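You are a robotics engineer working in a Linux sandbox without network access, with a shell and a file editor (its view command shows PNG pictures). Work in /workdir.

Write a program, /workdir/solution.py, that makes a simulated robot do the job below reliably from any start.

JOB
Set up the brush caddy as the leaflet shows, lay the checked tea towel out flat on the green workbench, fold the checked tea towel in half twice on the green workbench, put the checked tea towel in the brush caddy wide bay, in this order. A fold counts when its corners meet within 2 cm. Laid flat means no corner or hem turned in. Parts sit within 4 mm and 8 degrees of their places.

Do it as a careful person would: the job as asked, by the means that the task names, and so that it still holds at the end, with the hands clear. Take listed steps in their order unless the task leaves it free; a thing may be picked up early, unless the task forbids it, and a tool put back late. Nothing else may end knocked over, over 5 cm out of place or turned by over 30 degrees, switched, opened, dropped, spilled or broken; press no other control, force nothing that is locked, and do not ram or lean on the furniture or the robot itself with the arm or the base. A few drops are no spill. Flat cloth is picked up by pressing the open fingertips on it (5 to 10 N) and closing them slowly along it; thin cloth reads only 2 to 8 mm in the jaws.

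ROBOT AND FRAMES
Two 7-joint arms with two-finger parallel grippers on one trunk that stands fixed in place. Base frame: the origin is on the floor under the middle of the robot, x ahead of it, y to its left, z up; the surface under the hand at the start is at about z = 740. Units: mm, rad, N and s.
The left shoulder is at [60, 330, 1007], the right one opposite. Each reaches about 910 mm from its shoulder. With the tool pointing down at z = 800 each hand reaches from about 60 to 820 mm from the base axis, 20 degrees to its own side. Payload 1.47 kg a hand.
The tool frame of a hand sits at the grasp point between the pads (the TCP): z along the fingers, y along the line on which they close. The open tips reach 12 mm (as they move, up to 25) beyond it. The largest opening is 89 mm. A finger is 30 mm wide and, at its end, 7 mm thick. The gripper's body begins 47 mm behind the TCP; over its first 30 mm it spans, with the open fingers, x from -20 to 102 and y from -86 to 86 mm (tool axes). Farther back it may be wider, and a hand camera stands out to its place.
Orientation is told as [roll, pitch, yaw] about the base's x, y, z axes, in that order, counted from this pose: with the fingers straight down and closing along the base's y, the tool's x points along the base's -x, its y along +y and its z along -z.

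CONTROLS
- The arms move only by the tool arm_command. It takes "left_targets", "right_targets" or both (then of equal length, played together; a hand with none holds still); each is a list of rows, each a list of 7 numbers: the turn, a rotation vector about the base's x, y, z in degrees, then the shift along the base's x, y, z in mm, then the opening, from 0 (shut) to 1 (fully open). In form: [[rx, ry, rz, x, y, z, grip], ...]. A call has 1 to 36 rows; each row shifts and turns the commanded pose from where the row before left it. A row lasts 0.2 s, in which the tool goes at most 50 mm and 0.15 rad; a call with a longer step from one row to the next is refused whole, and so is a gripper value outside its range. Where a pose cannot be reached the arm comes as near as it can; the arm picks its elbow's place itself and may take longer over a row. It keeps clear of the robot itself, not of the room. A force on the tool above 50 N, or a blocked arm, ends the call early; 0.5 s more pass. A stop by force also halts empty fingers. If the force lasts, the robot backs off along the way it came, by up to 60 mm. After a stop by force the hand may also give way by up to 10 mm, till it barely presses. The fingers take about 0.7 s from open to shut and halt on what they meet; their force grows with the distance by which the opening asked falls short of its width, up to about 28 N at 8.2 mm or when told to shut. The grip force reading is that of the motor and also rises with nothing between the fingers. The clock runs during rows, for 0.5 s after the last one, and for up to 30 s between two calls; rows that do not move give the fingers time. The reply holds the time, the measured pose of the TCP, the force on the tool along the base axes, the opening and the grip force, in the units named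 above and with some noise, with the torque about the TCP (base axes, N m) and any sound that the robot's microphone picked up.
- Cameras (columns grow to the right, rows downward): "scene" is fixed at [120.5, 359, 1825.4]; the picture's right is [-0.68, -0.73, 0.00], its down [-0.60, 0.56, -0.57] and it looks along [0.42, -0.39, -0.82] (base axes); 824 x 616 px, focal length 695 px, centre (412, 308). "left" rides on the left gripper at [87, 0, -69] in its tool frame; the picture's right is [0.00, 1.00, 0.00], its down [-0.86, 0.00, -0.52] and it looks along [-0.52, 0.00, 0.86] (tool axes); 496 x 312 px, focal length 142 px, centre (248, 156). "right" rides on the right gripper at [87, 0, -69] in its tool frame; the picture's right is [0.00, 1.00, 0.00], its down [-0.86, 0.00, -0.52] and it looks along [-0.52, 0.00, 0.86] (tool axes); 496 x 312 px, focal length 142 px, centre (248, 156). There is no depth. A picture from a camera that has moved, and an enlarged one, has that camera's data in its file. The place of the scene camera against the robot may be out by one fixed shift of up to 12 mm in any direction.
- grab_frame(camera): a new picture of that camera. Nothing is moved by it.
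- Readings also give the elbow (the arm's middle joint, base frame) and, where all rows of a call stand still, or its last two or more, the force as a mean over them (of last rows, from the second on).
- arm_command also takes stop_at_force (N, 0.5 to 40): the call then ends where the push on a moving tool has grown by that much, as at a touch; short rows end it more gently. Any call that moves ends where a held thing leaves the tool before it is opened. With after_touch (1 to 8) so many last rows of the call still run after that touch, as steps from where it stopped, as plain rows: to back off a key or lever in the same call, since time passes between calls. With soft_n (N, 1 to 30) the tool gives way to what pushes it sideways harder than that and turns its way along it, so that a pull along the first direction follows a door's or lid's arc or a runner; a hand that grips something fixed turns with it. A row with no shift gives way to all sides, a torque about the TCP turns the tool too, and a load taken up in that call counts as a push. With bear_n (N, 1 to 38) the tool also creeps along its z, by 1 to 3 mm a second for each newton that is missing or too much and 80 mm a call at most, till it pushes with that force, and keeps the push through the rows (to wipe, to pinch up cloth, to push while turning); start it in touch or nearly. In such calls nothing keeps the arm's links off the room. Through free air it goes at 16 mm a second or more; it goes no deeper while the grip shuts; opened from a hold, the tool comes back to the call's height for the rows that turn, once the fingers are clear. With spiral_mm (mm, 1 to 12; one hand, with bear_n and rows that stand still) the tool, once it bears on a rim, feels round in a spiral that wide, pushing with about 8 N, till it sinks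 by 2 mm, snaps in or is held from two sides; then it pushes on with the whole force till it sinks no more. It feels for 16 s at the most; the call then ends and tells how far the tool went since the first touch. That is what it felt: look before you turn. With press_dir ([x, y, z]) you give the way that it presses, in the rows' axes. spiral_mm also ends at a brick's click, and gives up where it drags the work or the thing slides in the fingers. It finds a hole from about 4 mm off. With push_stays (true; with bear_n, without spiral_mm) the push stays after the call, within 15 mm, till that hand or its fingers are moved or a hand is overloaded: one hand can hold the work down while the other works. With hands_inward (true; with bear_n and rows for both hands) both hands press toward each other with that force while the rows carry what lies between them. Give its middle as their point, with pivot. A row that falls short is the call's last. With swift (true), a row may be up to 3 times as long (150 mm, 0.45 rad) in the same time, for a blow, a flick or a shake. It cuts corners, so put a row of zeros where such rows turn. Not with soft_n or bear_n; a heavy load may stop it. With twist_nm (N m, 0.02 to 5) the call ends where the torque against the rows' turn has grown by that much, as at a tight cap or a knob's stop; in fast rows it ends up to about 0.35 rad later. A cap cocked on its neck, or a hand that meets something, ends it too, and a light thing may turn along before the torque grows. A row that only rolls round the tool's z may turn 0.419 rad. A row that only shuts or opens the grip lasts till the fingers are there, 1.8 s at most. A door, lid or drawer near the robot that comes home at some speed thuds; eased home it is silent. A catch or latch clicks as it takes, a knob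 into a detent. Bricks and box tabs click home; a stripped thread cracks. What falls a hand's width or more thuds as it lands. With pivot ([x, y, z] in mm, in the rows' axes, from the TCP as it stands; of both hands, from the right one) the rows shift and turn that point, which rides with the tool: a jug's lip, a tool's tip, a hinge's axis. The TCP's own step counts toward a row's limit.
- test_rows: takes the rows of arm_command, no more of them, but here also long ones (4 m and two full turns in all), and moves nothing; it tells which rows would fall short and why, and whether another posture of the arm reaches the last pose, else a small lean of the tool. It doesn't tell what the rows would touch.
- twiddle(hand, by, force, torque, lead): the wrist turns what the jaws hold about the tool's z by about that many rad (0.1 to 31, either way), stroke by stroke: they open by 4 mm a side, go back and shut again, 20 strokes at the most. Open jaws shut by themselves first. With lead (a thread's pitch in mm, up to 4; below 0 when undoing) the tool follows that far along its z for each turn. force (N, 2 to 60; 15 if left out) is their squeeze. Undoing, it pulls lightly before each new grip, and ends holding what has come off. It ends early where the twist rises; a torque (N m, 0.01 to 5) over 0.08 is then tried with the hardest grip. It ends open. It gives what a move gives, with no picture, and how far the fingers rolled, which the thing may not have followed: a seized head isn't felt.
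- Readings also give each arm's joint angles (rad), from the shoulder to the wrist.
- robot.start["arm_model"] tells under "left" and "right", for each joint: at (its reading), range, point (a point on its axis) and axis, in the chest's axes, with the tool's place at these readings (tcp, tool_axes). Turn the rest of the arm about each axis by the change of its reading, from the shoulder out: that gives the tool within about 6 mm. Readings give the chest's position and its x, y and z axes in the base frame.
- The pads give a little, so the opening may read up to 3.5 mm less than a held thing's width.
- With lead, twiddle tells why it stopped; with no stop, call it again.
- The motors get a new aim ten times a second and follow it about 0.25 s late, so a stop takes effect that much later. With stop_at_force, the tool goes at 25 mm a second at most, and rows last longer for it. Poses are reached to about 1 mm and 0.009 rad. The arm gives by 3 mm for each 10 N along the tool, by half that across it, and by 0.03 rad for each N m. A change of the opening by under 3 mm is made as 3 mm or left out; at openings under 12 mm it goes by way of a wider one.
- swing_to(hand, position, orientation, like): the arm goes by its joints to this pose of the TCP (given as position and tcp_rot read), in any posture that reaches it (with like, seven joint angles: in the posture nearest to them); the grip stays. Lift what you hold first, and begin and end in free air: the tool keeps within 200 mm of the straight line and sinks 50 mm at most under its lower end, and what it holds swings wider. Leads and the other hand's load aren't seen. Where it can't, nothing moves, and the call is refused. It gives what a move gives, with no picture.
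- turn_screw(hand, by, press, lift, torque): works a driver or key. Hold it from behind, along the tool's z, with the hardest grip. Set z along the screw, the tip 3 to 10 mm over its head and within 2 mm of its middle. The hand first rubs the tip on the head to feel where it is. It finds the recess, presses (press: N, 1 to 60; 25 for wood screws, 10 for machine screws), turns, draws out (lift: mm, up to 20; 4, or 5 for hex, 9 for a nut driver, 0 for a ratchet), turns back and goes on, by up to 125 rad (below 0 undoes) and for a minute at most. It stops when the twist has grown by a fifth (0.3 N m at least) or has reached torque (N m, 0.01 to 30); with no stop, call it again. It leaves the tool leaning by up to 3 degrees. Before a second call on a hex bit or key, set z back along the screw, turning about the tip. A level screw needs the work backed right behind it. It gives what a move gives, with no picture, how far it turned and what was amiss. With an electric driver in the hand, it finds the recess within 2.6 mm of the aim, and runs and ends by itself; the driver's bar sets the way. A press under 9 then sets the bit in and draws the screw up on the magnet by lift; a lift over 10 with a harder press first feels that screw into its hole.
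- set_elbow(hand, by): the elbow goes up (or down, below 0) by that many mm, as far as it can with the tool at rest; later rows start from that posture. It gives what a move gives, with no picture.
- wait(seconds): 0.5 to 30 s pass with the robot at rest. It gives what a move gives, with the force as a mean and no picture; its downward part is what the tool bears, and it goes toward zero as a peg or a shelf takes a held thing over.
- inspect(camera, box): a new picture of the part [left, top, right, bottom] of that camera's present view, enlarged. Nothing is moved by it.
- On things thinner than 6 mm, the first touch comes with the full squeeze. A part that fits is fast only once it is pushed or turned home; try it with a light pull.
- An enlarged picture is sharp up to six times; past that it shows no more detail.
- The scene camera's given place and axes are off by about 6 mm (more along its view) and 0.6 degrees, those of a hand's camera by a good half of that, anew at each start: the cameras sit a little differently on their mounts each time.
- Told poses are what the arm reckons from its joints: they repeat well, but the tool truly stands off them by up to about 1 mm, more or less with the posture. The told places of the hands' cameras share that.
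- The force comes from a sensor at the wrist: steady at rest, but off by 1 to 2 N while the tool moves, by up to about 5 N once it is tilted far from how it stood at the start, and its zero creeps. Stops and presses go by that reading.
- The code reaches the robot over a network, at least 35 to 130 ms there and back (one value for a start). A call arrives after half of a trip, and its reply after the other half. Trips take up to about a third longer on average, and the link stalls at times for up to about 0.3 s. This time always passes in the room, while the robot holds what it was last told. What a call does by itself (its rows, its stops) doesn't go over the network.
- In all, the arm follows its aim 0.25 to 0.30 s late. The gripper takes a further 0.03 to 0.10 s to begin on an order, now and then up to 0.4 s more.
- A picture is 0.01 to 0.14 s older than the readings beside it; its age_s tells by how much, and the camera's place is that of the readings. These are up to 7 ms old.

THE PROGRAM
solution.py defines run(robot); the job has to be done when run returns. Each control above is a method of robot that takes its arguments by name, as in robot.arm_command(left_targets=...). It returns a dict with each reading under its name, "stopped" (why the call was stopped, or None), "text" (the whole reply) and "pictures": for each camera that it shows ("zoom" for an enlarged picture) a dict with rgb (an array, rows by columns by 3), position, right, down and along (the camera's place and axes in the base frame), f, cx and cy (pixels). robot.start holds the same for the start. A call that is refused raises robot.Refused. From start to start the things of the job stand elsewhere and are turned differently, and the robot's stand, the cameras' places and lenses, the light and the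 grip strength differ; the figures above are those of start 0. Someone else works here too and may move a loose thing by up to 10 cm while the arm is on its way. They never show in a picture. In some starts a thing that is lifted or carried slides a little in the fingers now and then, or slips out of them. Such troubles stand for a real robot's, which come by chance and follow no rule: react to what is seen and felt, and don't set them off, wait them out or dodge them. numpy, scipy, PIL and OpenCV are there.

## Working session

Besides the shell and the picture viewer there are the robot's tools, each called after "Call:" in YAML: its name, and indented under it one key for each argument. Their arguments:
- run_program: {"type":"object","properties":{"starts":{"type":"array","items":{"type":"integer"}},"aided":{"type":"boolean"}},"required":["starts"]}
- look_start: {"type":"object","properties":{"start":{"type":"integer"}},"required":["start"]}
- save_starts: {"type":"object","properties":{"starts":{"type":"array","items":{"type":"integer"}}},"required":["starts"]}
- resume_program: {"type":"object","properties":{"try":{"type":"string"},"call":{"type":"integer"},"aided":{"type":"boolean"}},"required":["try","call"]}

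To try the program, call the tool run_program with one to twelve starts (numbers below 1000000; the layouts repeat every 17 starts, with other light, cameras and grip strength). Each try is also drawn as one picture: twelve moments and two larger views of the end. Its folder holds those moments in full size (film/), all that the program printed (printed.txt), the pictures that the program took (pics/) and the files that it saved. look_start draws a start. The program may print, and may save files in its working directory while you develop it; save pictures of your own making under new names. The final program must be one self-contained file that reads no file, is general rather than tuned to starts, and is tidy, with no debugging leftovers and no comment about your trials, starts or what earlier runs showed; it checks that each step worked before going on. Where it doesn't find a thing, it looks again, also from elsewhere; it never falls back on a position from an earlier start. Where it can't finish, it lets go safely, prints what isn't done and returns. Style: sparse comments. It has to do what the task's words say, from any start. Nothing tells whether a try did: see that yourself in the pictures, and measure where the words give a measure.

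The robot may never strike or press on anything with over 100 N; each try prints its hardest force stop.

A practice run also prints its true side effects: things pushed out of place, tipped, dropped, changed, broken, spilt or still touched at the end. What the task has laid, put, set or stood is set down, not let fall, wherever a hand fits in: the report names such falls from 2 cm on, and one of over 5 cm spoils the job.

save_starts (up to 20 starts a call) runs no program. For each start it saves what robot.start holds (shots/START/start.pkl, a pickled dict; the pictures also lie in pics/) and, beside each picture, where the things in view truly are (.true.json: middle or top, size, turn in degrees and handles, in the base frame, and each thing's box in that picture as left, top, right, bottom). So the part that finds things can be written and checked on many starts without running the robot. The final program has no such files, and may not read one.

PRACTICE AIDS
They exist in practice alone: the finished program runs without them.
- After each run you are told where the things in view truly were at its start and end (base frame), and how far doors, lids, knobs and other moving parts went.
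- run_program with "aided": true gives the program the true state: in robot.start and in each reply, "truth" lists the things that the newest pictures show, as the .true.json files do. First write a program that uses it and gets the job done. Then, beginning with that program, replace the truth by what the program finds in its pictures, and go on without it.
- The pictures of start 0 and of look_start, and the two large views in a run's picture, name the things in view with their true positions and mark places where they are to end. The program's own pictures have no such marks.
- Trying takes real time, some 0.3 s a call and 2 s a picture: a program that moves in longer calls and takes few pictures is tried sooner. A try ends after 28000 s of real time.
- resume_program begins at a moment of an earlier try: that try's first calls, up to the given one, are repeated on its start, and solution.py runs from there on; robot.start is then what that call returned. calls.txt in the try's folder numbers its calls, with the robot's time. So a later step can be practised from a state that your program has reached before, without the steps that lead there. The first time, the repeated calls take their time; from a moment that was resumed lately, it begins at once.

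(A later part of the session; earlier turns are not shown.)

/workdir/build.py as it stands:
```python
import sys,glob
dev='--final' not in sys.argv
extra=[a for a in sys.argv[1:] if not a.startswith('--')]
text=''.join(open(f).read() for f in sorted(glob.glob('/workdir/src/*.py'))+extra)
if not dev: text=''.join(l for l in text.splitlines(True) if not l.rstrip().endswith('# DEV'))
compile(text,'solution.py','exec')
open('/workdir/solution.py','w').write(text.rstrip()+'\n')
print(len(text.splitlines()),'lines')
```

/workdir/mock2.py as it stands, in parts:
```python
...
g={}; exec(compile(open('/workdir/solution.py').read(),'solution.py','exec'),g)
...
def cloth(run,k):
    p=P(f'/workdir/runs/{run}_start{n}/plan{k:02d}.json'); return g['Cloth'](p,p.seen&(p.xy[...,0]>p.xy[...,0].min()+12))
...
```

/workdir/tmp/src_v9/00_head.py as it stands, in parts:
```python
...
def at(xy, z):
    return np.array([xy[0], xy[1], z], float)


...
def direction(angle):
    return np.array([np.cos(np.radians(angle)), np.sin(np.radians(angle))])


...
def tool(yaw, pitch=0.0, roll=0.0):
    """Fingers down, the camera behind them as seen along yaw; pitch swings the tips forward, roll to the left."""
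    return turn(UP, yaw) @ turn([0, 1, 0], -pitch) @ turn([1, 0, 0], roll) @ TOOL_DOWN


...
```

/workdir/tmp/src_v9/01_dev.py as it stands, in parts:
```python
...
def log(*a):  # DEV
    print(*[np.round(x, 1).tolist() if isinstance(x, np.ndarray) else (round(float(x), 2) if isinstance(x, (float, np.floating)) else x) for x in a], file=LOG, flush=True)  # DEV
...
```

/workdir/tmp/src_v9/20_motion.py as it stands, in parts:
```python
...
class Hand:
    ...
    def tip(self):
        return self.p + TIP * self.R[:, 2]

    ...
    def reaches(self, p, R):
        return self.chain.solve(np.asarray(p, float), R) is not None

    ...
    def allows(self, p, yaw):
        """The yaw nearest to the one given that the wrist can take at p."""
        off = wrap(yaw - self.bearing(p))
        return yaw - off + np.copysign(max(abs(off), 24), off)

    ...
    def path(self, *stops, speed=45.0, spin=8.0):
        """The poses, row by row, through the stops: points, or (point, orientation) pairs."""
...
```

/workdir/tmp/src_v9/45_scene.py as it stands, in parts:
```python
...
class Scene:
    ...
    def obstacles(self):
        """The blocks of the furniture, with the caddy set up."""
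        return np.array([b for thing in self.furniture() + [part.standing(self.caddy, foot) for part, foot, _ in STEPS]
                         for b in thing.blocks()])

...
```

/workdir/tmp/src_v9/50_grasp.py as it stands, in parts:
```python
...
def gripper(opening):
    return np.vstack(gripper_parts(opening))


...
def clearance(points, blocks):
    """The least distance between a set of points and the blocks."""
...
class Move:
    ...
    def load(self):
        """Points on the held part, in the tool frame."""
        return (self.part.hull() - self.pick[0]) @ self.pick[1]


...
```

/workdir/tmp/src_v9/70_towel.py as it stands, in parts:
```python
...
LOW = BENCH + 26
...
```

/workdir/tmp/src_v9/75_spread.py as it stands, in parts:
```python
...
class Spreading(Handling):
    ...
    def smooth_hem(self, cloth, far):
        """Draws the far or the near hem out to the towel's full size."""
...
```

```bash
cd /workdir && cat tmp/apex.py && cat tmp/cl.py && cat mock2.py | head -80 && sed -n 1,30p tmp/m3.py && grep -n "class Board" -A22 src/35_things.py && grep -n "class Leaflet" -A14 src/35_things.py
```

```text
import sys,glob,re,ast,numpy as np
for d in sorted(sum([glob.glob(f'/workdir/runs/{r}_*') for r in sys.argv[1].split()],[])):
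    L=open(d+'/log.txt').read().split('\n')
    for i,l in enumerate(L):
        if l.startswith('MARK open'):
            j=max(k for k in range(i) if L[k].startswith('TOWEL'))
            C=np.array(ast.literal_eval(L[j][6:L[j].index(']]')+2]),float)
            P=[k for k in range(j,i) if L[k].startswith('PINCH')]
            m=re.match(r'PINCH right (\[.*?\]) (\S+) (\S+) (\S+) (\S+)',L[P[-1]]); tip=np.array(ast.literal_eval(m[1]))
            head=np.argmax(C[:,1]); ap=[(head+1)%4,(head+3)%4]; other=(head+2)%4
            out=[]
            for a in ap:
                u=(C[head]-C[a])[:2]; u/=np.linalg.norm(u); v=(C[other]-C[a])[:2]; v/=np.linalg.norm(v)
                out.append((a,np.linalg.solve(np.array([u,v]).T,(tip-C[a])[:2]).round().astype(int).tolist(),int(C[a,2]-740)))
            nxt=next((x for x in L[i:] if x.startswith('FOUR')),'FOUR ?').split()[1]
            spy=next((x for x in L[i:] if x.startswith('SPY')),'')
            S=np.array(ast.literal_eval(spy[spy.index('[['):spy.index(']]')+2])) if spy else None
            print(d.split('/')[-1],out,'n',len(P),'z',tip[2],'jaw',m[4],m[5],'up',[a for a in ap if S is not None and S[a,2]>960],'->',nxt)
import sys; sys.path.insert(0,'/workdir')
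import devlib,json,glob,cv2,numpy as np
g=devlib.source()
class P(g['Plan']):
    def __init__(s,f):
        s.rgb=np.float32(cv2.imread(f.replace('json','png'))[...,::-1]); d=json.load(open(f)); s.origin=np.array(d['origin']); s.d=d
        s.xy=s.origin-np.stack(np.mgrid[:s.rgb.shape[0],:s.rgb.shape[1]],-1); s.seen=s.rgb.sum(-1)>0
def load(f):
    p=P(f); n=int(f.split('start')[1].split('/')[0])%17
    front=303 if n in(13,14) else 253 if n in(0,4,5,7,8,11) else 203
    return g['Cloth'](p,p.seen&(p.xy[...,0]>front+4))
"""Runs the towel moves on a kinematic robot with saved plans."""
import sys,os,pickle; sys.path.insert(0,'/workdir'); sys.path.insert(0,'/workdir/tmp')
import numpy as np,cv2,json
from scipy.spatial.transform import Rotation
n=int(sys.argv[1]); D=f'/workdir/tmp/mock2/x_start{n}'; os.makedirs(D,exist_ok=True); os.chdir(D)
for f in os.listdir('.'): os.remove(f)
g={}; exec(compile(open('/workdir/solution.py').read(),'solution.py','exec'),g)
class Robot:
    class Refused(Exception): pass
    def __init__(s):
        s.start=pickle.load(open(f'/workdir/shots/{n%17}/start.pkl','rb')); s.r=dict(s.start)
        s.ch={h:g['Chain'](s.start,h) for h in('left','right')}
    def out(s,stopped=None,**k):
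        s.r['text']=''; s.r['stopped']=stopped; return dict(s.r,**k)
    def set(s,h,p,R):
        q=s.ch[h].posture(p,R)
        if q is None: print('UNREACHABLE',h,p.round()); return False
        if s.ch[h].solve(p,R) is None: print('tight',h,p.round(),round(g['split_pose'](R)[1]),q.round(1))
        s.r[h+'_joint angles']=q; s.r[h+'_position']=p; s.r[h+'_tcp_rot']=Rotation.from_matrix(R@g['TOOL_DOWN']).as_euler('xyz'); return True
    def arm_command(s,**k):
        stopped=None
        for h in('left','right'):
            rows=k.get(h+'_targets')
            if not rows: continue
            assert 1<=len(rows)<=36
            p=np.array(s.r[h+'_position'],float); R=Rotation.from_euler('xyz',s.r[h+'_tcp_rot']).as_matrix()@g['TOOL_DOWN']
            for r in rows:
                m=3 if k.get('swift') else 1
                assert np.linalg.norm(r[3:6])<=50*m and np.radians(np.linalg.norm(r[:3]))<=0.15*m and 0<=r[6]<=1,r
                p=p+r[3:6]; R=Rotation.from_rotvec(np.radians(r[:3])).as_matrix()@R
            if 'stop_at_force' in k:
                stopped='touch'; p[2]=max(p[2],766)
                if rows[0][4]<-5: p[1]+=50
            s.set(h,p,R); s.r[h+'_opening']=max(rows[-1][6]*88.8,2)
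        s.r['clock']+=0.2*len(rows or k['left_targets'])+0.5
        return s.out(stopped)
    def swing_to(s,hand,position,orientation,like): s.set(hand,np.array(position),Rotation.from_euler('xyz',orientation).as_matrix()@g['TOOL_DOWN']); return s.out()
    def set_elbow(s,**k): return s.out()
    def wait(s,**k): return s.out()
g['note_air']=lambda s:None
class P(g['Plan']):
    def __init__(s,f):
        s.rgb=np.float32(cv2.imread(f.replace('json','png'))[...,::-1]); d=json.load(open(f)); s.origin=np.array(d['origin']); s.d=d
        s.xy=s.origin-np.stack(np.mgrid[:s.rgb.shape[0],:s.rgb.shape[1]],-1); s.seen=s.rgb.sum(-1)>0
def cloth(run,k):
    p=P(f'/workdir/runs/{run}_start{n}/plan{k:02d}.json'); return g['Cloth'](p,p.seen&(p.xy[...,0]>p.xy[...,0].min()+12))
robot=Robot(); rig,S,R=g['load_state'](robot); T=g['Towel'](S)
def step(name,f):
    t=robot.r['clock']
    try: f(); print(name,'ok %.0fs'%(robot.r['clock']-t))
    except g['Failed'] as e: print(name,'Failed',e)
exec(open('/workdir/'+sys.argv[2]).read())
g['spy']=lambda *a,**k:None
def fake(poly):
    p=g['Plan'].__new__(g['Plan']); p.origin=np.array([T.home[0]+440,-180.]); rows,cols=560,700
    p.xy=p.origin-np.stack(np.mgrid[:rows,:cols],-1); p.seen=np.ones((rows,cols),bool); p.rgb=np.zeros((rows,cols,3),np.float32)+np.float32([60,130,70])
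    m=np.zeros((rows,cols),np.uint8); cv2.fillPoly(m,[np.int32((p.origin-np.array(poly))[:,::-1])],1)
    k=((p.xy[...,0]//15)%2+(p.xy[...,1]//15)%2)/2; col=np.float32([220,220,220])*(1-k[...,None])+np.float32([40,70,170])*k[...,None]
    p.rgb[m>0]=col[m>0]; return g['Cloth'](p,p.seen)
h=T.home; print('start',n,'front',round(S.front),'home',h.round(),'back',round(T.back))
rect=lambda x0,x1,y0,y1:[h+[x0,y0],h+[x1,y0],h+[x1,y1],h+[x0,y1]]
full=fake(rect(0,305,0,-300)); kite=fake([h+[75,-5],h+[200,-220],h+[145,-410],h+[30,-230]]); tri=fake([h+[20,0],h+[225,-190],h+[20,-400]])
strip=fake(rect(5,160,0,-300)); strip2=fake(rect(5,305,-75,-235)); stack=fake(rect(10,160,-75,-235))
T.pinch_layers.__func__.__defaults__
old=g['Hand'].opening
T.look=lambda *a:tri
step('kite',lambda:T.lay_kite(h+[150,-300],np.array([0,1.])))
step('tri',lambda:(T.lay_triangle(kite),T.take_side_corner())); step('open',T.lay_open)
step('far',lambda:T.smooth_hem(full,True)); step('near',lambda:T.smooth_hem(full,False)); step('comb',lambda:T.comb(full))
step('ccw',lambda:T.turn_round(full.centre,90)); step('cw',lambda:T.turn_round(full.centre,-90))
step('fold1',lambda:T.fold_across(full)); step('spin',lambda:T.turn_round(strip.centre,90))
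pl=T.pinch_layers; T.pinch_layers=lambda a,b,c,d,e:pl(a,b,c,1,99)
step('fold2',lambda:T.fold_again(strip2)); step('push',lambda:T.push_aside(stack,-400))
S.caddy.xy[1]-=R.moved['caddy']; step('stow',lambda:T.stow(stack))
g['LOG'].flush(); L=[l for l in open('log.txt') if l.startswith('DUET')]
print('least gap',min(float(l.split()[-1]) for l in L),'bad',sum('False' in l for l in L),'of',len(L))
244:class Board(Flat):
245-    EDGES = outline([(150, -62.5, 6), (150, 62.5, 6), (-150, 62.5, 6), (-150, -62.5, 6), (150, -62.5, 6)], 8)
246-    SOLID = ((0, 0, 150, 63, 6), (-75, 14, 74, 17, 36), (-75, -40, 60, 10, 16), (52, 48, 97, 10, 16))
247-    SAMPLES = (("wood", grid(np.linspace(-143, 143, 9), -56, 6)), ("wood", grid([-143, 143], [-40, -20], 6)),
248-               ("not bench", grid([-140, -100, -50, -10], 14, 36)), ("bench", grid(np.linspace(-140, 140, 9), -69, 6)),
249-               ("bench", grid([-157, 157], [-55, -35, -15], 6)))
250-    YAWS = range(-130, -49, 2)
251-
252-
253-class Leaflet(Flat):
254-    """Given by the middle of its lower edge; it leans back along its x."""
255-    EDGES = outline([(135, 210, 265), (0, 210, 1), (0, -210, 1), (135, -210, 265)], 10)
256-    SOLID = ((97, 0, 98, 211, 194),)
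257-    SLOPE = 265 / 135
258-    SAMPLES = (("pale", np.vstack([grid(6, np.linspace(-200, 200, 9), 12), grid(35, [-200, 200], 68)])),
259-               ("bench", grid(-9, np.linspace(-200, 200, 9), 0)),
260-               ("not pale", np.vstack([grid(6, [-220, 220], 12), grid(20, [-220, 220], 40)])))
261-    YAWS = range(-40, 41, 2)
262-
263-
264-class Handle(Flat):
265-    """Given by the middle of its lower edge, which runs along its x."""
266-    name, width, upright, axis = "handle", 6.0, True, UP
253:class Leaflet(Flat):
254-    """Given by the middle of its lower edge; it leans back along its x."""
255-    EDGES = outline([(135, 210, 265), (0, 210, 1), (0, -210, 1), (135, -210, 265)], 10)
256-    SOLID = ((97, 0, 98, 211, 194),)
257-    SLOPE = 265 / 135
258-    SAMPLES = (("pale", np.vstack([grid(6, np.linspace(-200, 200, 9), 12), grid(35, [-200, 200], 68)])),
259-               ("bench", grid(-9, np.linspace(-200, 200, 9), 0)),
260-               ("not pale", np.vstack([grid(6, [-220, 220], 12), grid(20, [-220, 220], 40)])))
261-    YAWS = range(-40, 41, 2)
262-
263-
264-class Handle(Flat):
265-    """Given by the middle of its lower edge, which runs along its x."""
266-    name, width, upright, axis = "handle", 6.0, True, UP
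267-    EDGES = joined(*[outline([(-95, v, 20), (-95, v, 50), (-50, v, 90), (50, v, 90), (95, v, 50), (95, v, 20)], 6) for v in (-3, 3)],
```

```bash
cd /workdir && python3 - <<'E'
import pickle,glob,numpy as np
for s in range(68,85):
    try: d=pickle.load(open('tmp/state_%d.pkl'%s,'rb'))
    except Exception: continue
    t=d['things']; print(s,s%17,round(d['front']),round(d['left_edge']),{n:(np.round(v['xy']).tolist(),round(v['yaw'])) for n,v in t.items() if v},{k:round(v) for k,v in d['moved'].items()})
E
grep -E '^(SMOOTH|MARK|FOUR|SITE)' runs/088_start81/log.txt | head -60
```

```text
68 0 249 298 {'caddy': ([375.0, 19.0], 267), 'board': ([577.0, -51.0], -89), 'leaflet': ([675.0, -176.0], 2)} {'caddy': 81, 'board': 0}
69 1 207 247 {'caddy': ([333.0, 20.0], 267), 'board': ([531.0, -37.0], -91), 'leaflet': ([687.0, -314.0], -2)} {'caddy': 74, 'board': 69}
70 2 210 247 {'caddy': ([330.0, 22.0], 265), 'board': ([536.0, -37.0], -88), 'leaflet': ([642.0, -439.0], 5)} {'caddy': 106, 'board': 39}
71 3 204 250 {'caddy': ([337.0, 17.0], 272), 'board': ([532.0, -37.0], -93), 'leaflet': ([667.0, -277.0], 10)} {'caddy': 129, 'board': 48}
73 5 252 148 {'caddy': ([375.0, -20.0], 274), 'board': ([580.0, -40.0], -90), 'leaflet': ([731.0, -363.0], -8)} {'caddy': 200, 'board': 181}
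74 6 204 247 {'caddy': ([345.0, 21.0], 266), 'board': ([543.0, -39.0], -88), 'leaflet': ([653.0, -309.0], 6)} {'caddy': 144, 'board': 94}
78 10 210 196 {'caddy': ([329.0, 20.0], 272), 'board': ([528.0, -37.0], -88), 'leaflet': ([651.0, -443.0], 8)} {'caddy': 172, 'board': 121}
79 11 249 295 {'caddy': ([397.0, 19.0], 273), 'board': ([583.0, -38.0], -89), 'leaflet': ([732.0, -326.0], 12)} {'caddy': 128, 'board': 14}
81 13 300 247 {'caddy': ([430.0, 20.0], 87), 'board': ([631.0, -40.0], -90), 'leaflet': ([743.0, -435.0], -3)} {'caddy': 147, 'board': 68}
82 14 300 199 {'caddy': ([429.0, 20.0], 273), 'board': ([639.0, -36.0], -93), 'leaflet': ([780.0, -278.0], -12)} {'caddy': 227, 'board': 109}
83 15 204 199 {'caddy': ([334.0, 23.0], 275), 'board': ([533.0, -40.0], -90), 'leaflet': ([662.0, -251.0], -12)} {'caddy': 129, 'board': 118}
84 16 201 247 {'caddy': ([339.0, 16.0], 270), 'board': ([532.0, -38.0], -92), 'leaflet': ([688.0, -316.0], 13)} {'caddy': 140, 'board': 53}
SITE [325.0, -245.0] 734.25
FOUR 0.19 [0.8, 4.8, 4.8, 3.8] heap
MARK draw
FOUR 0.22 [6.0, 3.8, 3.7, 6.0] fetch
MARK draw
FOUR 0.33 [1.1, 3.8, 3.8, 3.7] draw
MARK tri
MARK open
FOUR 0.71 [4.1, 4.1, 1.8, 1.7] unfurl
MARK turn
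FOUR 0.79 [1.5, 1.6, 1.6, 1.5] turn
MARK turn
FOUR 0.79 [0.4, 4.6, 4.6, 2.2] turn
MARK rehang
FOUR 0.89 [2.2, 1.4, 1.3, 1.4] rehang
MARK far
SMOOTH True [597.8, -221.2] [660.0, -224.9] -0.46
SMOOTH True [616.6, -535.4] [660.0, -545.8] -0.18
FOUR 0.92 [2.2, 1.2, 0.8, 1.4] far
MARK near
SMOOTH False [412.6, -215.6] [371.9, -208.9] 0.09
SMOOTH False [383.0, -528.4] [342.4, -524.6] 0.39
FOUR 1.0 [1.0, 1.0, 0.6, 0.9] near
MARK fold1
FOUR 0.33 [1.6, 5.7, 5.7, 2.9] fold
MARK pull
FOUR 0.38 [1.7, 2.4, 3.8, 3.8] draw
MARK draw
FOUR 0.36 [4.1, 4.1, 3.8, 4.0] fetch
MARK draw
FOUR 0.33 [3.9, 3.9, 2.5, 3.8] draw
MARK tri
FOUR 0.63 [3.8, 2.6, 3.3, 3.8] hang
MARK turn
FOUR 0.59 [2.5, 1.9, 1.9, 3.8] turn
MARK turn
FOUR 0.67 [0.7, 4.2, 4.2, 1.2] turn
MARK rehang
FOUR 0.85 [3.8, 1.4, 1.0, 1.3] rehang
MARK far
SMOOTH True [595.2, -218.6] [650.6, -209.0] -1.0
SMOOTH True [605.9, -519.9] [652.8, -523.0] -0.01
FOUR 0.87 [3.8, 1.3, 1.0, 1.4] far
MARK near
SMOOTH False [338.7, -249.7] [310.0, -244.3] 0.33
SMOOTH False [373.1, -534.5] [335.7, -556.4] 0.35
FOUR 0.96 [3.8, 1.1, 0.5, 1.0] near
MARK turn
FOUR 0.86 [0.9, 0.5, 0.7, 0.9] turn
MARK rehang
FOUR 0.82 [3.8, 0.7, 2.3, 3.8] rehang
```

```bash
cd /workdir && cat > tmp/m5.py <<'E'
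import glob
g['spy']=lambda *a,**k:None
L=[l for l in open(f'/workdir/runs/088_start{n}/log.txt') if l.startswith('FOUR') or l.startswith('MARK')]
print('home',T.home,'back',T.back,'board',S.board.xy)
for f in sorted(glob.glob(f'/workdir/runs/088_start{n}/plan*.json')):
    k=int(f[-7:-5]); nxt=f.replace('plan%02d'%k,'plan%02d'%(k+1))
    if not os.path.exists(nxt): continue
    lab=json.load(open(nxt))['label']
    if lab not in('far','near'): continue
    c=cloth('088',k)
    out=[]
    st=T.stroke
    def spy_stroke(hand,corner,tip,inward):
        try:
            r=st(hand,corner,tip,inward); out.append((hand.side,corner.tip.round().tolist(),round(g['heading'](corner.inward)),tip.round().tolist(),'pitch %d'%np.degrees(g['norm'](g['split_pose'](r[1])[0])))); return r
        except g['Failed']:
            out.append((hand.side,corner.tip.round().tolist(),round(g['heading'](corner.inward)),tip.round().tolist(),'FAIL')); raise
    T.stroke=spy_stroke; T.smooth=lambda s:None
    T.smooth_hem(c,lab=='far'); T.stroke=st
    print(k,lab,out)
E
python3 build.py; for s in 68 81 82 70 84 78 73; do python3 mock2.py $s tmp/m5.py; done
```

```text
2575 lines
home [ 285. -245.] back 676.0921686797569 board [576.73903138 -50.6649651 ]
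4 far [('right', [567.0, -551.0], 127, [620.0, -547.0], 'pitch 0'), ('left', [551.0, -229.0], -112, [620.0, -225.0], 'FAIL'), ('right', [551.0, -229.0], -112, [620.0, -225.0], 'FAIL'), ('right', [567.0, -551.0], 127, [620.0, -547.0], 'pitch 0')]
5 near [('right', [377.0, -596.0], 58, [330.0, -606.0], 'pitch 0'), ('left', [321.0, -289.0], -32, [262.0, -296.0], 'pitch 0')]
6 far [('right', [615.0, -532.0], 151, [620.0, -526.0], 'pitch 0'), ('left', [531.0, -227.0], -116, [559.0, -220.0], 'FAIL'), ('right', [531.0, -227.0], -116, [559.0, -220.0], 'FAIL'), ('right', [615.0, -532.0], 151, [620.0, -526.0], 'pitch 0')]
14 far [('right', [567.0, -547.0], 131, [620.0, -542.0], 'pitch 0'), ('left', [564.0, -226.0], -139, [614.0, -223.0], 'FAIL'), ('right', [564.0, -226.0], -139, [614.0, -223.0], 'FAIL'), ('right', [567.0, -547.0], 131, [620.0, -542.0], 'pitch 0')]
15 near [('right', [380.0, -586.0], 54, [321.0, -606.0], 'pitch 0'), ('left', [316.0, -287.0], -35, [259.0, -299.0], 'pitch 0')]
home [ 325. -245.] back 734.2521254332922 board [631.06177044 -40.11631345]
8 far [('right', [617.0, -535.0], 145, [660.0, -546.0], 'pitch 0'), ('left', [598.0, -221.0], -114, [660.0, -225.0], 'pitch 26')]
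9 near [('right', [383.0, -528.0], 40, [342.0, -525.0], 'pitch 0'), ('left', [413.0, -216.0], -46, [372.0, -209.0], 'pitch 0')]
18 far [('right', [606.0, -520.0], 140, [653.0, -523.0], 'pitch 0'), ('left', [595.0, -219.0], -122, [651.0, -209.0], 'FAIL'), ('right', [595.0, -219.0], -122, [651.0, -209.0], 'FAIL'), ('right', [606.0, -520.0], 140, [653.0, -523.0], 'pitch 0')]
19 near [('right', [373.0, -535.0], 40, [336.0, -556.0], 'pitch 0'), ('left', [339.0, -250.0], -40, [310.0, -244.0], 'pitch 0')]
home [ 325. -245.] back 737.6266242721518 board [638.613275   -35.74384102]
9 far [('right', [624.0, -557.0], 135, [660.0, -566.0], 'pitch 0'), ('left', [603.0, -241.0], -128, [660.0, -237.0], 'pitch 30')]
10 near [('right', [385.0, -567.0], 47, [344.0, -566.0], 'pitch 0'), ('left', [412.0, -278.0], -34, [352.0, -251.0], 'pitch 9')]
13 far [('right', [608.0, -513.0], 139, [651.0, -526.0], 'pitch 0'), ('left', [590.0, -230.0], -148, [660.0, -212.0], 'FAIL'), ('right', [590.0, -230.0], -148, [660.0, -212.0], 'FAIL'), ('right', [608.0, -513.0], 139, [651.0, -526.0], 'pitch 0')]
14 near [('right', [337.0, -497.0], 43, [310.0, -510.0], 'pitch 0'), ('left', [345.0, -207.0], -47, [311.0, -196.0], 'pitch 0')]
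18 far [('right', [607.0, -521.0], 137, [658.0, -524.0], 'pitch 0'), ('left', [573.0, -226.0], -128, [649.0, -210.0], 'FAIL'), ('right', [573.0, -226.0], -128, [649.0, -210.0], 'FAIL'), ('right', [607.0, -521.0], 137, [658.0, -524.0], 'pitch 0')]
19 near [('right', [392.0, -549.0], 45, [347.0, -573.0], 'pitch 0'), ('left', [350.0, -265.0], -38, [311.0, -261.0], 'pitch 0')]
20 far [('right', [655.0, -534.0], 151, [660.0, -543.0], 'pitch 0'), ('left', [603.0, -243.0], -130, [629.0, -231.0], 'pitch 21')]
21 far [('right', [667.0, -530.0], 143, [667.0, -537.0], 'pitch 0'), ('left', [626.0, -235.0], -130, [658.0, -224.0], 'pitch 26')]
home [ 264.6919178 -245.       ] back 624.6919177951729 board [535.81150219 -37.41139477]
4 far [('right', [541.0, -520.0], 136, [590.0, -550.0], 'pitch 0'), ('left', [546.0, -240.0], -122, [590.0, -236.0], 'pitch 15')]
5 near [('right', [331.0, -574.0], 50, [291.0, -596.0], 'pitch 0'), ('left', [314.0, -310.0], -46, [263.0, -283.0], 'pitch 0')]
16 far [('right', [541.0, -531.0], 143, [590.0, -523.0], 'pitch 0'), ('left', [551.0, -238.0], -107, [569.0, -221.0], 'pitch 15')]
17 near [('right', [427.0, -613.0], 73, [392.0, -639.0], 'pitch 0'), ('left', [291.0, -353.0], -18, [247.0, -361.0], 'pitch 9')]
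21 far [('right', [548.0, -510.0], 141, [590.0, -527.0], 'pitch 0'), ('left', [546.0, -226.0], -138, [590.0, -213.0], 'pitch 45')]
home [ 285. -245.] back 663.5166994163313 board [532.33887656 -37.65257007]
home [ 263.19803769 -245.        ] back 623.1980376863407 board [528.36382985 -37.1799063 ]
14 far [('right', [566.0, -553.0], 144, [588.0, -569.0], 'pitch 0'), ('left', [527.0, -248.0], -108, [588.0, -244.0], 'pitch 20')]
15 near [('right', [328.0, -584.0], 49, [269.0, -585.0], 'pitch 0'), ('left', [333.0, -288.0], -38, [266.0, -267.0], 'pitch 0')]
home [ 285. -245.] back 699.7194124589442 board [580.32177583 -39.99786006]
5 far [('right', [551.0, -557.0], 123, [616.0, -564.0], 'pitch 0'), ('left', [555.0, -239.0], -124, [620.0, -245.0], 'pitch 21')]
6 near [('right', [371.0, -546.0], 42, [324.0, -542.0], 'pitch 0'), ('left', [395.0, -238.0], -48, [350.0, -228.0], 'pitch 0')]
7 far [('right', [616.0, -557.0], 144, [620.0, -566.0], 'pitch 0'), ('left', [634.0, -254.0], -143, [634.0, -254.0], 'pitch 26')]
```

```bash
cd /workdir && cat > tmp/m6.py <<'E'
globals().update({k:g[k] for k in('at','LOW','tool','gripper','clearance','direction','heading','wrap','unit','gripper_parts')})
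cases={68:[([551,-229],-112,[620,-225]),([531,-227],-116,[559,-220])],81:[([595,-219],-122,[651,-209])],82:[([590,-230],-148,[660,-212]),([573,-226],-128,[649,-210])]}[n]
blocks=S.obstacles(); pts=gripper(48); hand=T.left
for tip,inw,goal in cases:
    tip=np.array(tip,float); goal=np.array(goal,float); new=direction(-135)
    places=[tip+34*direction(inw),goal+34*new,goal+10*new]
    print(tip,goal)
    for yaw in (inw-90,inw+90):
        row=[]
        for pitch in range(-45,46,9):
            R=tool(hand.allows(places[0],yaw),pitch)
            gaps=[[clearance(at(xy,LOW)+pts@R.T,b[None]) for b in blocks] for xy in places]; gaps=np.array(gaps); i,j=np.unravel_index(gaps.argmin(),gaps.shape)
            row.append('%d:%s g%d(p%d b%d)'%(pitch,''.join('RN'[not(hand.reaches(at(xy,LOW-8),R) and hand.reaches(at(xy,LOW+40),R))] for xy in places),gaps.min(),i,j))
        print('  yaw',yaw,row)
print([(i,np.round(b[[0,1,2,3,7]]).tolist()) for i,b in enumerate(blocks)])
E
for s in 68 81 82; do python3 mock2.py $s tmp/m6.py; done
```

```text
[ 551. -229.] [ 620. -225.]
  yaw -202 ['-45:RRR g-2(p2 b12)', '-36:RRR g-3(p2 b12)', '-27:RRR g-3(p2 b12)', '-18:RNN g-1(p2 b12)', '-9:NNN g-2(p2 b12)', '0:NNN g-2(p2 b9)', '9:NNN g-13(p2 b13)', '18:NNN g-25(p2 b13)', '27:NNN g-34(p2 b13)', '36:NNN g-45(p2 b13)', '45:NNN g-54(p2 b13)']
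  yaw -22 ['-45:NNN g-43(p2 b13)', '-36:NNN g-9(p2 b13)', '-27:NNN g-1(p2 b12)', '-18:NNN g-1(p2 b12)', '-9:NNN g0(p2 b12)', '0:NNN g-2(p2 b9)', '9:NNN g-2(p2 b12)', '18:RNN g-1(p2 b12)', '27:RRR g-3(p2 b12)', '36:RRR g-3(p2 b12)', '45:RRR g-5(p2 b9)']
[ 531. -227.] [ 559. -220.]
  yaw -206 ['-45:RRR g0(p2 b9)', '-36:RRR g0(p2 b9)', '-27:RRR g-2(p2 b9)', '-18:RRR g-4(p2 b9)', '-9:RRR g-5(p2 b9)', '0:NNN g-3(p2 b9)', '9:NNN g-2(p2 b9)', '18:NNN g-2(p2 b9)', '27:NNN g-2(p2 b9)', '36:NNN g-2(p2 b9)', '45:NNN g-4(p2 b9)']
  yaw -26 ['-45:NNN g-4(p2 b9)', '-36:NNN g-2(p2 b9)', '-27:NNN g-2(p2 b9)', '-18:NNN g-2(p2 b9)', '-9:NNN g-2(p2 b9)', '0:NNN g-3(p2 b9)', '9:RRR g-5(p2 b9)', '18:RRR g-4(p2 b9)', '27:RRR g-2(p2 b9)', '36:RRR g0(p2 b9)', '45:RRR g0(p2 b9)']
[(0, [375.0, 19.0, 155.0, 100.0, 749.0]), (1, [473.0, 14.0, 155.0, 2.0, 772.0]), (2, [277.0, 25.0, 155.0, 2.0, 772.0]), (3, [367.0, -134.0, 2.0, 100.0, 772.0]), (4, [383.0, 172.0, 2.0, 100.0, 772.0]), (5, [368.0, -106.0, 26.0, 96.0, 769.0]), (6, [371.0, -57.0, 11.0, 72.0, 763.0]), (7, [461.0, -32.0, 8.0, 7.0, 783.0]), (8, [284.0, -22.0, 8.0, 7.0, 783.0]), (9, [577.0, -51.0, 150.0, 63.0, 746.0]), (10, [590.0, 24.0, 74.0, 17.0, 776.0]), (11, [536.0, 24.0, 60.0, 10.0, 756.0]), (12, [625.0, -102.0, 97.0, 10.0, 756.0]), (13, [772.0, -174.0, 98.0, 211.0, 933.0]), (14, [311.0, -53.0, 0.0, 0.0, 824.0]), (15, [371.0, -57.0, 0.0, 0.0, 824.0]), (16, [431.0, -60.0, 0.0, 0.0, 824.0]), (17, [311.0, -53.0, 0.0, 0.0, 893.0]), (18, [371.0, -57.0, 0.0, 0.0, 893.0]), (19, [431.0, -60.0, 0.0, 0.0, 893.0]), (20, [308.0, -102.0, 0.0, 0.0, 831.0]), (21, [368.0, -106.0, 0.0, 0.0, 831.0]), (22, [428.0, -109.0, 0.0, 0.0, 831.0]), (23, [372.0, -27.0, 95.0, 4.0, 803.0]), (24, [372.0, -27.0, 88.0, 4.0, 820.0]), (25, [372.0, -27.0, 70.0, 4.0, 838.0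])]
[ 595. -219.] [ 651. -209.]
  yaw -212 ['-45:RRR g0(p2 b9)', '-36:RRR g0(p2 b9)', '-27:RRR g-1(p2 b9)', '-18:RNN g-4(p2 b9)', '-9:NNN g-5(p2 b9)', '0:NNN g-3(p2 b9)', '9:NNN g-2(p2 b9)', '18:NNN g-1(p2 b9)', '27:NNN g-3(p2 b9)', '36:NNN g-1(p2 b13)', '45:NNN g-11(p2 b13)']
  yaw -32 ['-45:NNN g-5(p2 b13)', '-36:NNN g-3(p2 b9)', '-27:NNN g-3(p2 b9)', '-18:NNN g-3(p2 b9)', '-9:NNN g-2(p2 b9)', '0:NNN g-3(p2 b9)', '9:NNN g-5(p2 b9)', '18:RNN g-5(p2 b9)', '27:RRR g-3(p2 b9)', '36:RRR g-1(p2 b9)', '45:RRR g0(p2 b9)']
[(0, [430.0, 20.0, 155.0, 100.0, 748.0]), (1, [332.0, 25.0, 155.0, 2.0, 771.0]), (2, [527.0, 15.0, 155.0, 2.0, 771.0]), (3, [437.0, 172.0, 2.0, 100.0, 771.0]), (4, [422.0, -133.0, 2.0, 100.0, 771.0]), (5, [436.0, 145.0, 26.0, 96.0, 768.0]), (6, [433.0, 96.0, 11.0, 72.0, 762.0]), (7, [343.0, 70.0, 8.0, 7.0, 782.0]), (8, [521.0, 61.0, 8.0, 7.0, 782.0]), (9, [631.0, -40.0, 150.0, 63.0, 746.0]), (10, [645.0, 35.0, 74.0, 17.0, 776.0]), (11, [591.0, 35.0, 60.0, 10.0, 756.0]), (12, [679.0, -92.0, 97.0, 10.0, 756.0]), (13, [840.0, -440.0, 98.0, 211.0, 934.0]), (14, [493.0, 93.0, 0.0, 0.0, 823.0]), (15, [433.0, 96.0, 0.0, 0.0, 823.0]), (16, [374.0, 99.0, 0.0, 0.0, 823.0]), (17, [493.0, 93.0, 0.0, 0.0, 892.0]), (18, [433.0, 96.0, 0.0, 0.0, 892.0]), (19, [374.0, 99.0, 0.0, 0.0, 892.0]), (20, [496.0, 141.0, 0.0, 0.0, 830.0]), (21, [436.0, 145.0, 0.0, 0.0, 830.0]), (22, [376.0, 148.0, 0.0, 0.0, 830.0]), (23, [432.0, 66.0, 95.0, 4.0, 803.0]), (24, [432.0, 66.0, 88.0, 4.0, 820.0]), (25, [432.0, 66.0, 70.0, 4.0, 838.0])]
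[ 590. -230.] [ 660. -212.]
  yaw -238 ['-45:RRR g3(p2 b12)', '-36:RRR g2(p2 b12)', '-27:RRR g4(p2 b12)', '-18:RNN g3(p2 b12)', '-9:NNN g1(p2 b12)', '0:NNN g0(p2 b12)', '9:NNN g0(p2 b12)', '18:NNN g0(p2 b12)', '27:NNN g1(p2 b12)', '36:NNN g0(p2 b12)', '45:NNN g0(p2 b12)']
  yaw -58 ['-45:NNN g3(p2 b12)', '-36:NNN g0(p2 b12)', '-27:NNN g0(p2 b12)', '-18:NNN g2(p2 b12)', '-9:NNN g4(p2 b9)', '0:NNN g6(p2 b12)', '9:NNN g8(p2 b12)', '18:RNN g9(p2 b12)', '27:RRR g4(p0 b1)', '36:RRR g0(p0 b3)', '45:RRR g-12(p1 b9)']
[ 573. -226.] [ 649. -210.]
  yaw -218 ['-45:RRR g1(p2 b9)', '-36:RRR g2(p2 b9)', '-27:RRR g2(p2 b9)', '-18:RNN g1(p2 b9)', '-9:NNN g-1(p2 b9)', '0:NNN g-2(p2 b9)', '9:NNN g0(p2 b9)', '18:NNN g0(p2 b9)', '27:NNN g1(p2 b9)', '36:NNN g0(p2 b9)', '45:NNN g0(p2 b9)']
  yaw -38 ['-45:NNN g0(p2 b9)', '-36:NNN g0(p2 b9)', '-27:NNN g0(p2 b9)', '-18:NNN g0(p2 b9)', '-9:NNN g-1(p2 b9)', '0:NNN g-2(p2 b9)', '9:NNN g-2(p2 b9)', '18:RNN g0(p2 b9)', '27:RRR g1(p2 b9)', '36:RRR g1(p2 b9)', '45:RRR g1(p2 b9)']
[(0, [429.0, 20.0, 155.0, 100.0, 747.0]), (1, [527.0, 25.0, 155.0, 2.0, 770.0]), (2, [331.0, 15.0, 155.0, 2.0, 770.0]), (3, [437.0, -133.0, 2.0, 100.0, 770.0]), (4, [421.0, 173.0, 2.0, 100.0, 770.0]), (5, [435.0, -105.0, 26.0, 96.0, 767.0]), (6, [433.0, -56.0, 11.0, 72.0, 761.0]), (7, [520.0, -22.0, 8.0, 7.0, 781.0]), (8, [342.0, -31.0, 8.0, 7.0, 781.0]), (9, [639.0, -36.0, 150.0, 63.0, 745.0]), (10, [657.0, 38.0, 74.0, 17.0, 775.0]), (11, [603.0, 42.0, 60.0, 10.0, 755.0]), (12, [683.0, -91.0, 97.0, 10.0, 755.0]), (13, [875.0, -297.0, 98.0, 211.0, 933.0]), (14, [373.0, -59.0, 0.0, 0.0, 822.0]), (15, [433.0, -56.0, 0.0, 0.0, 822.0]), (16, [493.0, -53.0, 0.0, 0.0, 822.0]), (17, [373.0, -59.0, 0.0, 0.0, 891.0]), (18, [433.0, -56.0, 0.0, 0.0, 891.0]), (19, [493.0, -53.0, 0.0, 0.0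, 891.0]), (20, [376.0, -108.0, 0.0, 0.0, 829.0]), (21, [435.0, -105.0, 0.0, 0.0, 829.0]), (22, [495.0, -102.0, 0.0, 0.0, 829.0]), (23, [431.0, -26.0, 95.0, 4.0, 803.0]), (24, [431.0, -26.0, 88.0, 4.0, 820.0]), (25, [431.0, -26.0, 70.0, 4.0, 838.0])]
```

```bash
cd /workdir && cat tmp/ears.py; python3 tmp/ears.py "088" | head -70; cat tmp/ed1.py | head -12
```

```text
import sys,glob,re,ast,numpy as np
for d in sorted(sum([glob.glob(f'/workdir/runs/{r}_*') for r in sys.argv[1].split()],[])):
    seq=[]; mark=None
    for l in open(d+'/log.txt'):
        if l.startswith('MARK'): mark=l.split()[1]
        if l.startswith('TOWEL'):
            C=np.array(ast.literal_eval(l[6:l.index(']]')+2]),float); o=float(l[l.index(']]')+2:].split()[0]); seq.append((mark,C,o))
    def inset(C,k):
        a,b,c=C[k-1,:2],C[k-2,:2],C[(k+1)%4,:2]; ideal=a+c-b; u=(b-ideal)/np.linalg.norm(b-ideal); return (C[k,:2]-ideal)@u
    for (m0,C0,o0),(m1,C1,o1) in zip(seq,seq[1:]):
        if m1 in('far','near') and o1>0.8:
            order=np.argsort(C0[:,0]); ks=order[:2] if m1=='near' else order[2:]
            for k in ks:
                if k in(1,3) and max(C0[k,2],C1[k,2])>751: print(d.split('/')[-1],m1,'ear',k,'z',int(C0[k,2]-740),'->',int(C1[k,2]-740),'inset %d -> %d'%(inset(C0,k),inset(C1,k)),o0,o1)
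088_start73 far ear 3 z 12 -> 9 inset 12 -> 0 0.98 0.99
088_start78 near ear 1 z 12 -> 19 inset 34 -> 11 0.85 0.98
088_start82 near ear 1 z 20 -> 15 inset 38 -> -16 0.89 0.98
088_start82 far ear 1 z 14 -> 8 inset 29 -> 47 0.83 0.91
088_start82 near ear 1 z 15 -> 9 inset 0 -> -37 0.87 0.93
088_start83 near ear 3 z 16 -> 23 inset 75 -> 19 0.79 0.93
import re
def sub(path, old, new, n=1):
    t = open(path).read()
    assert t.count(old) == n, (path, t.count(old), old)
    open(path, "w").write(t.replace(old, new))
```

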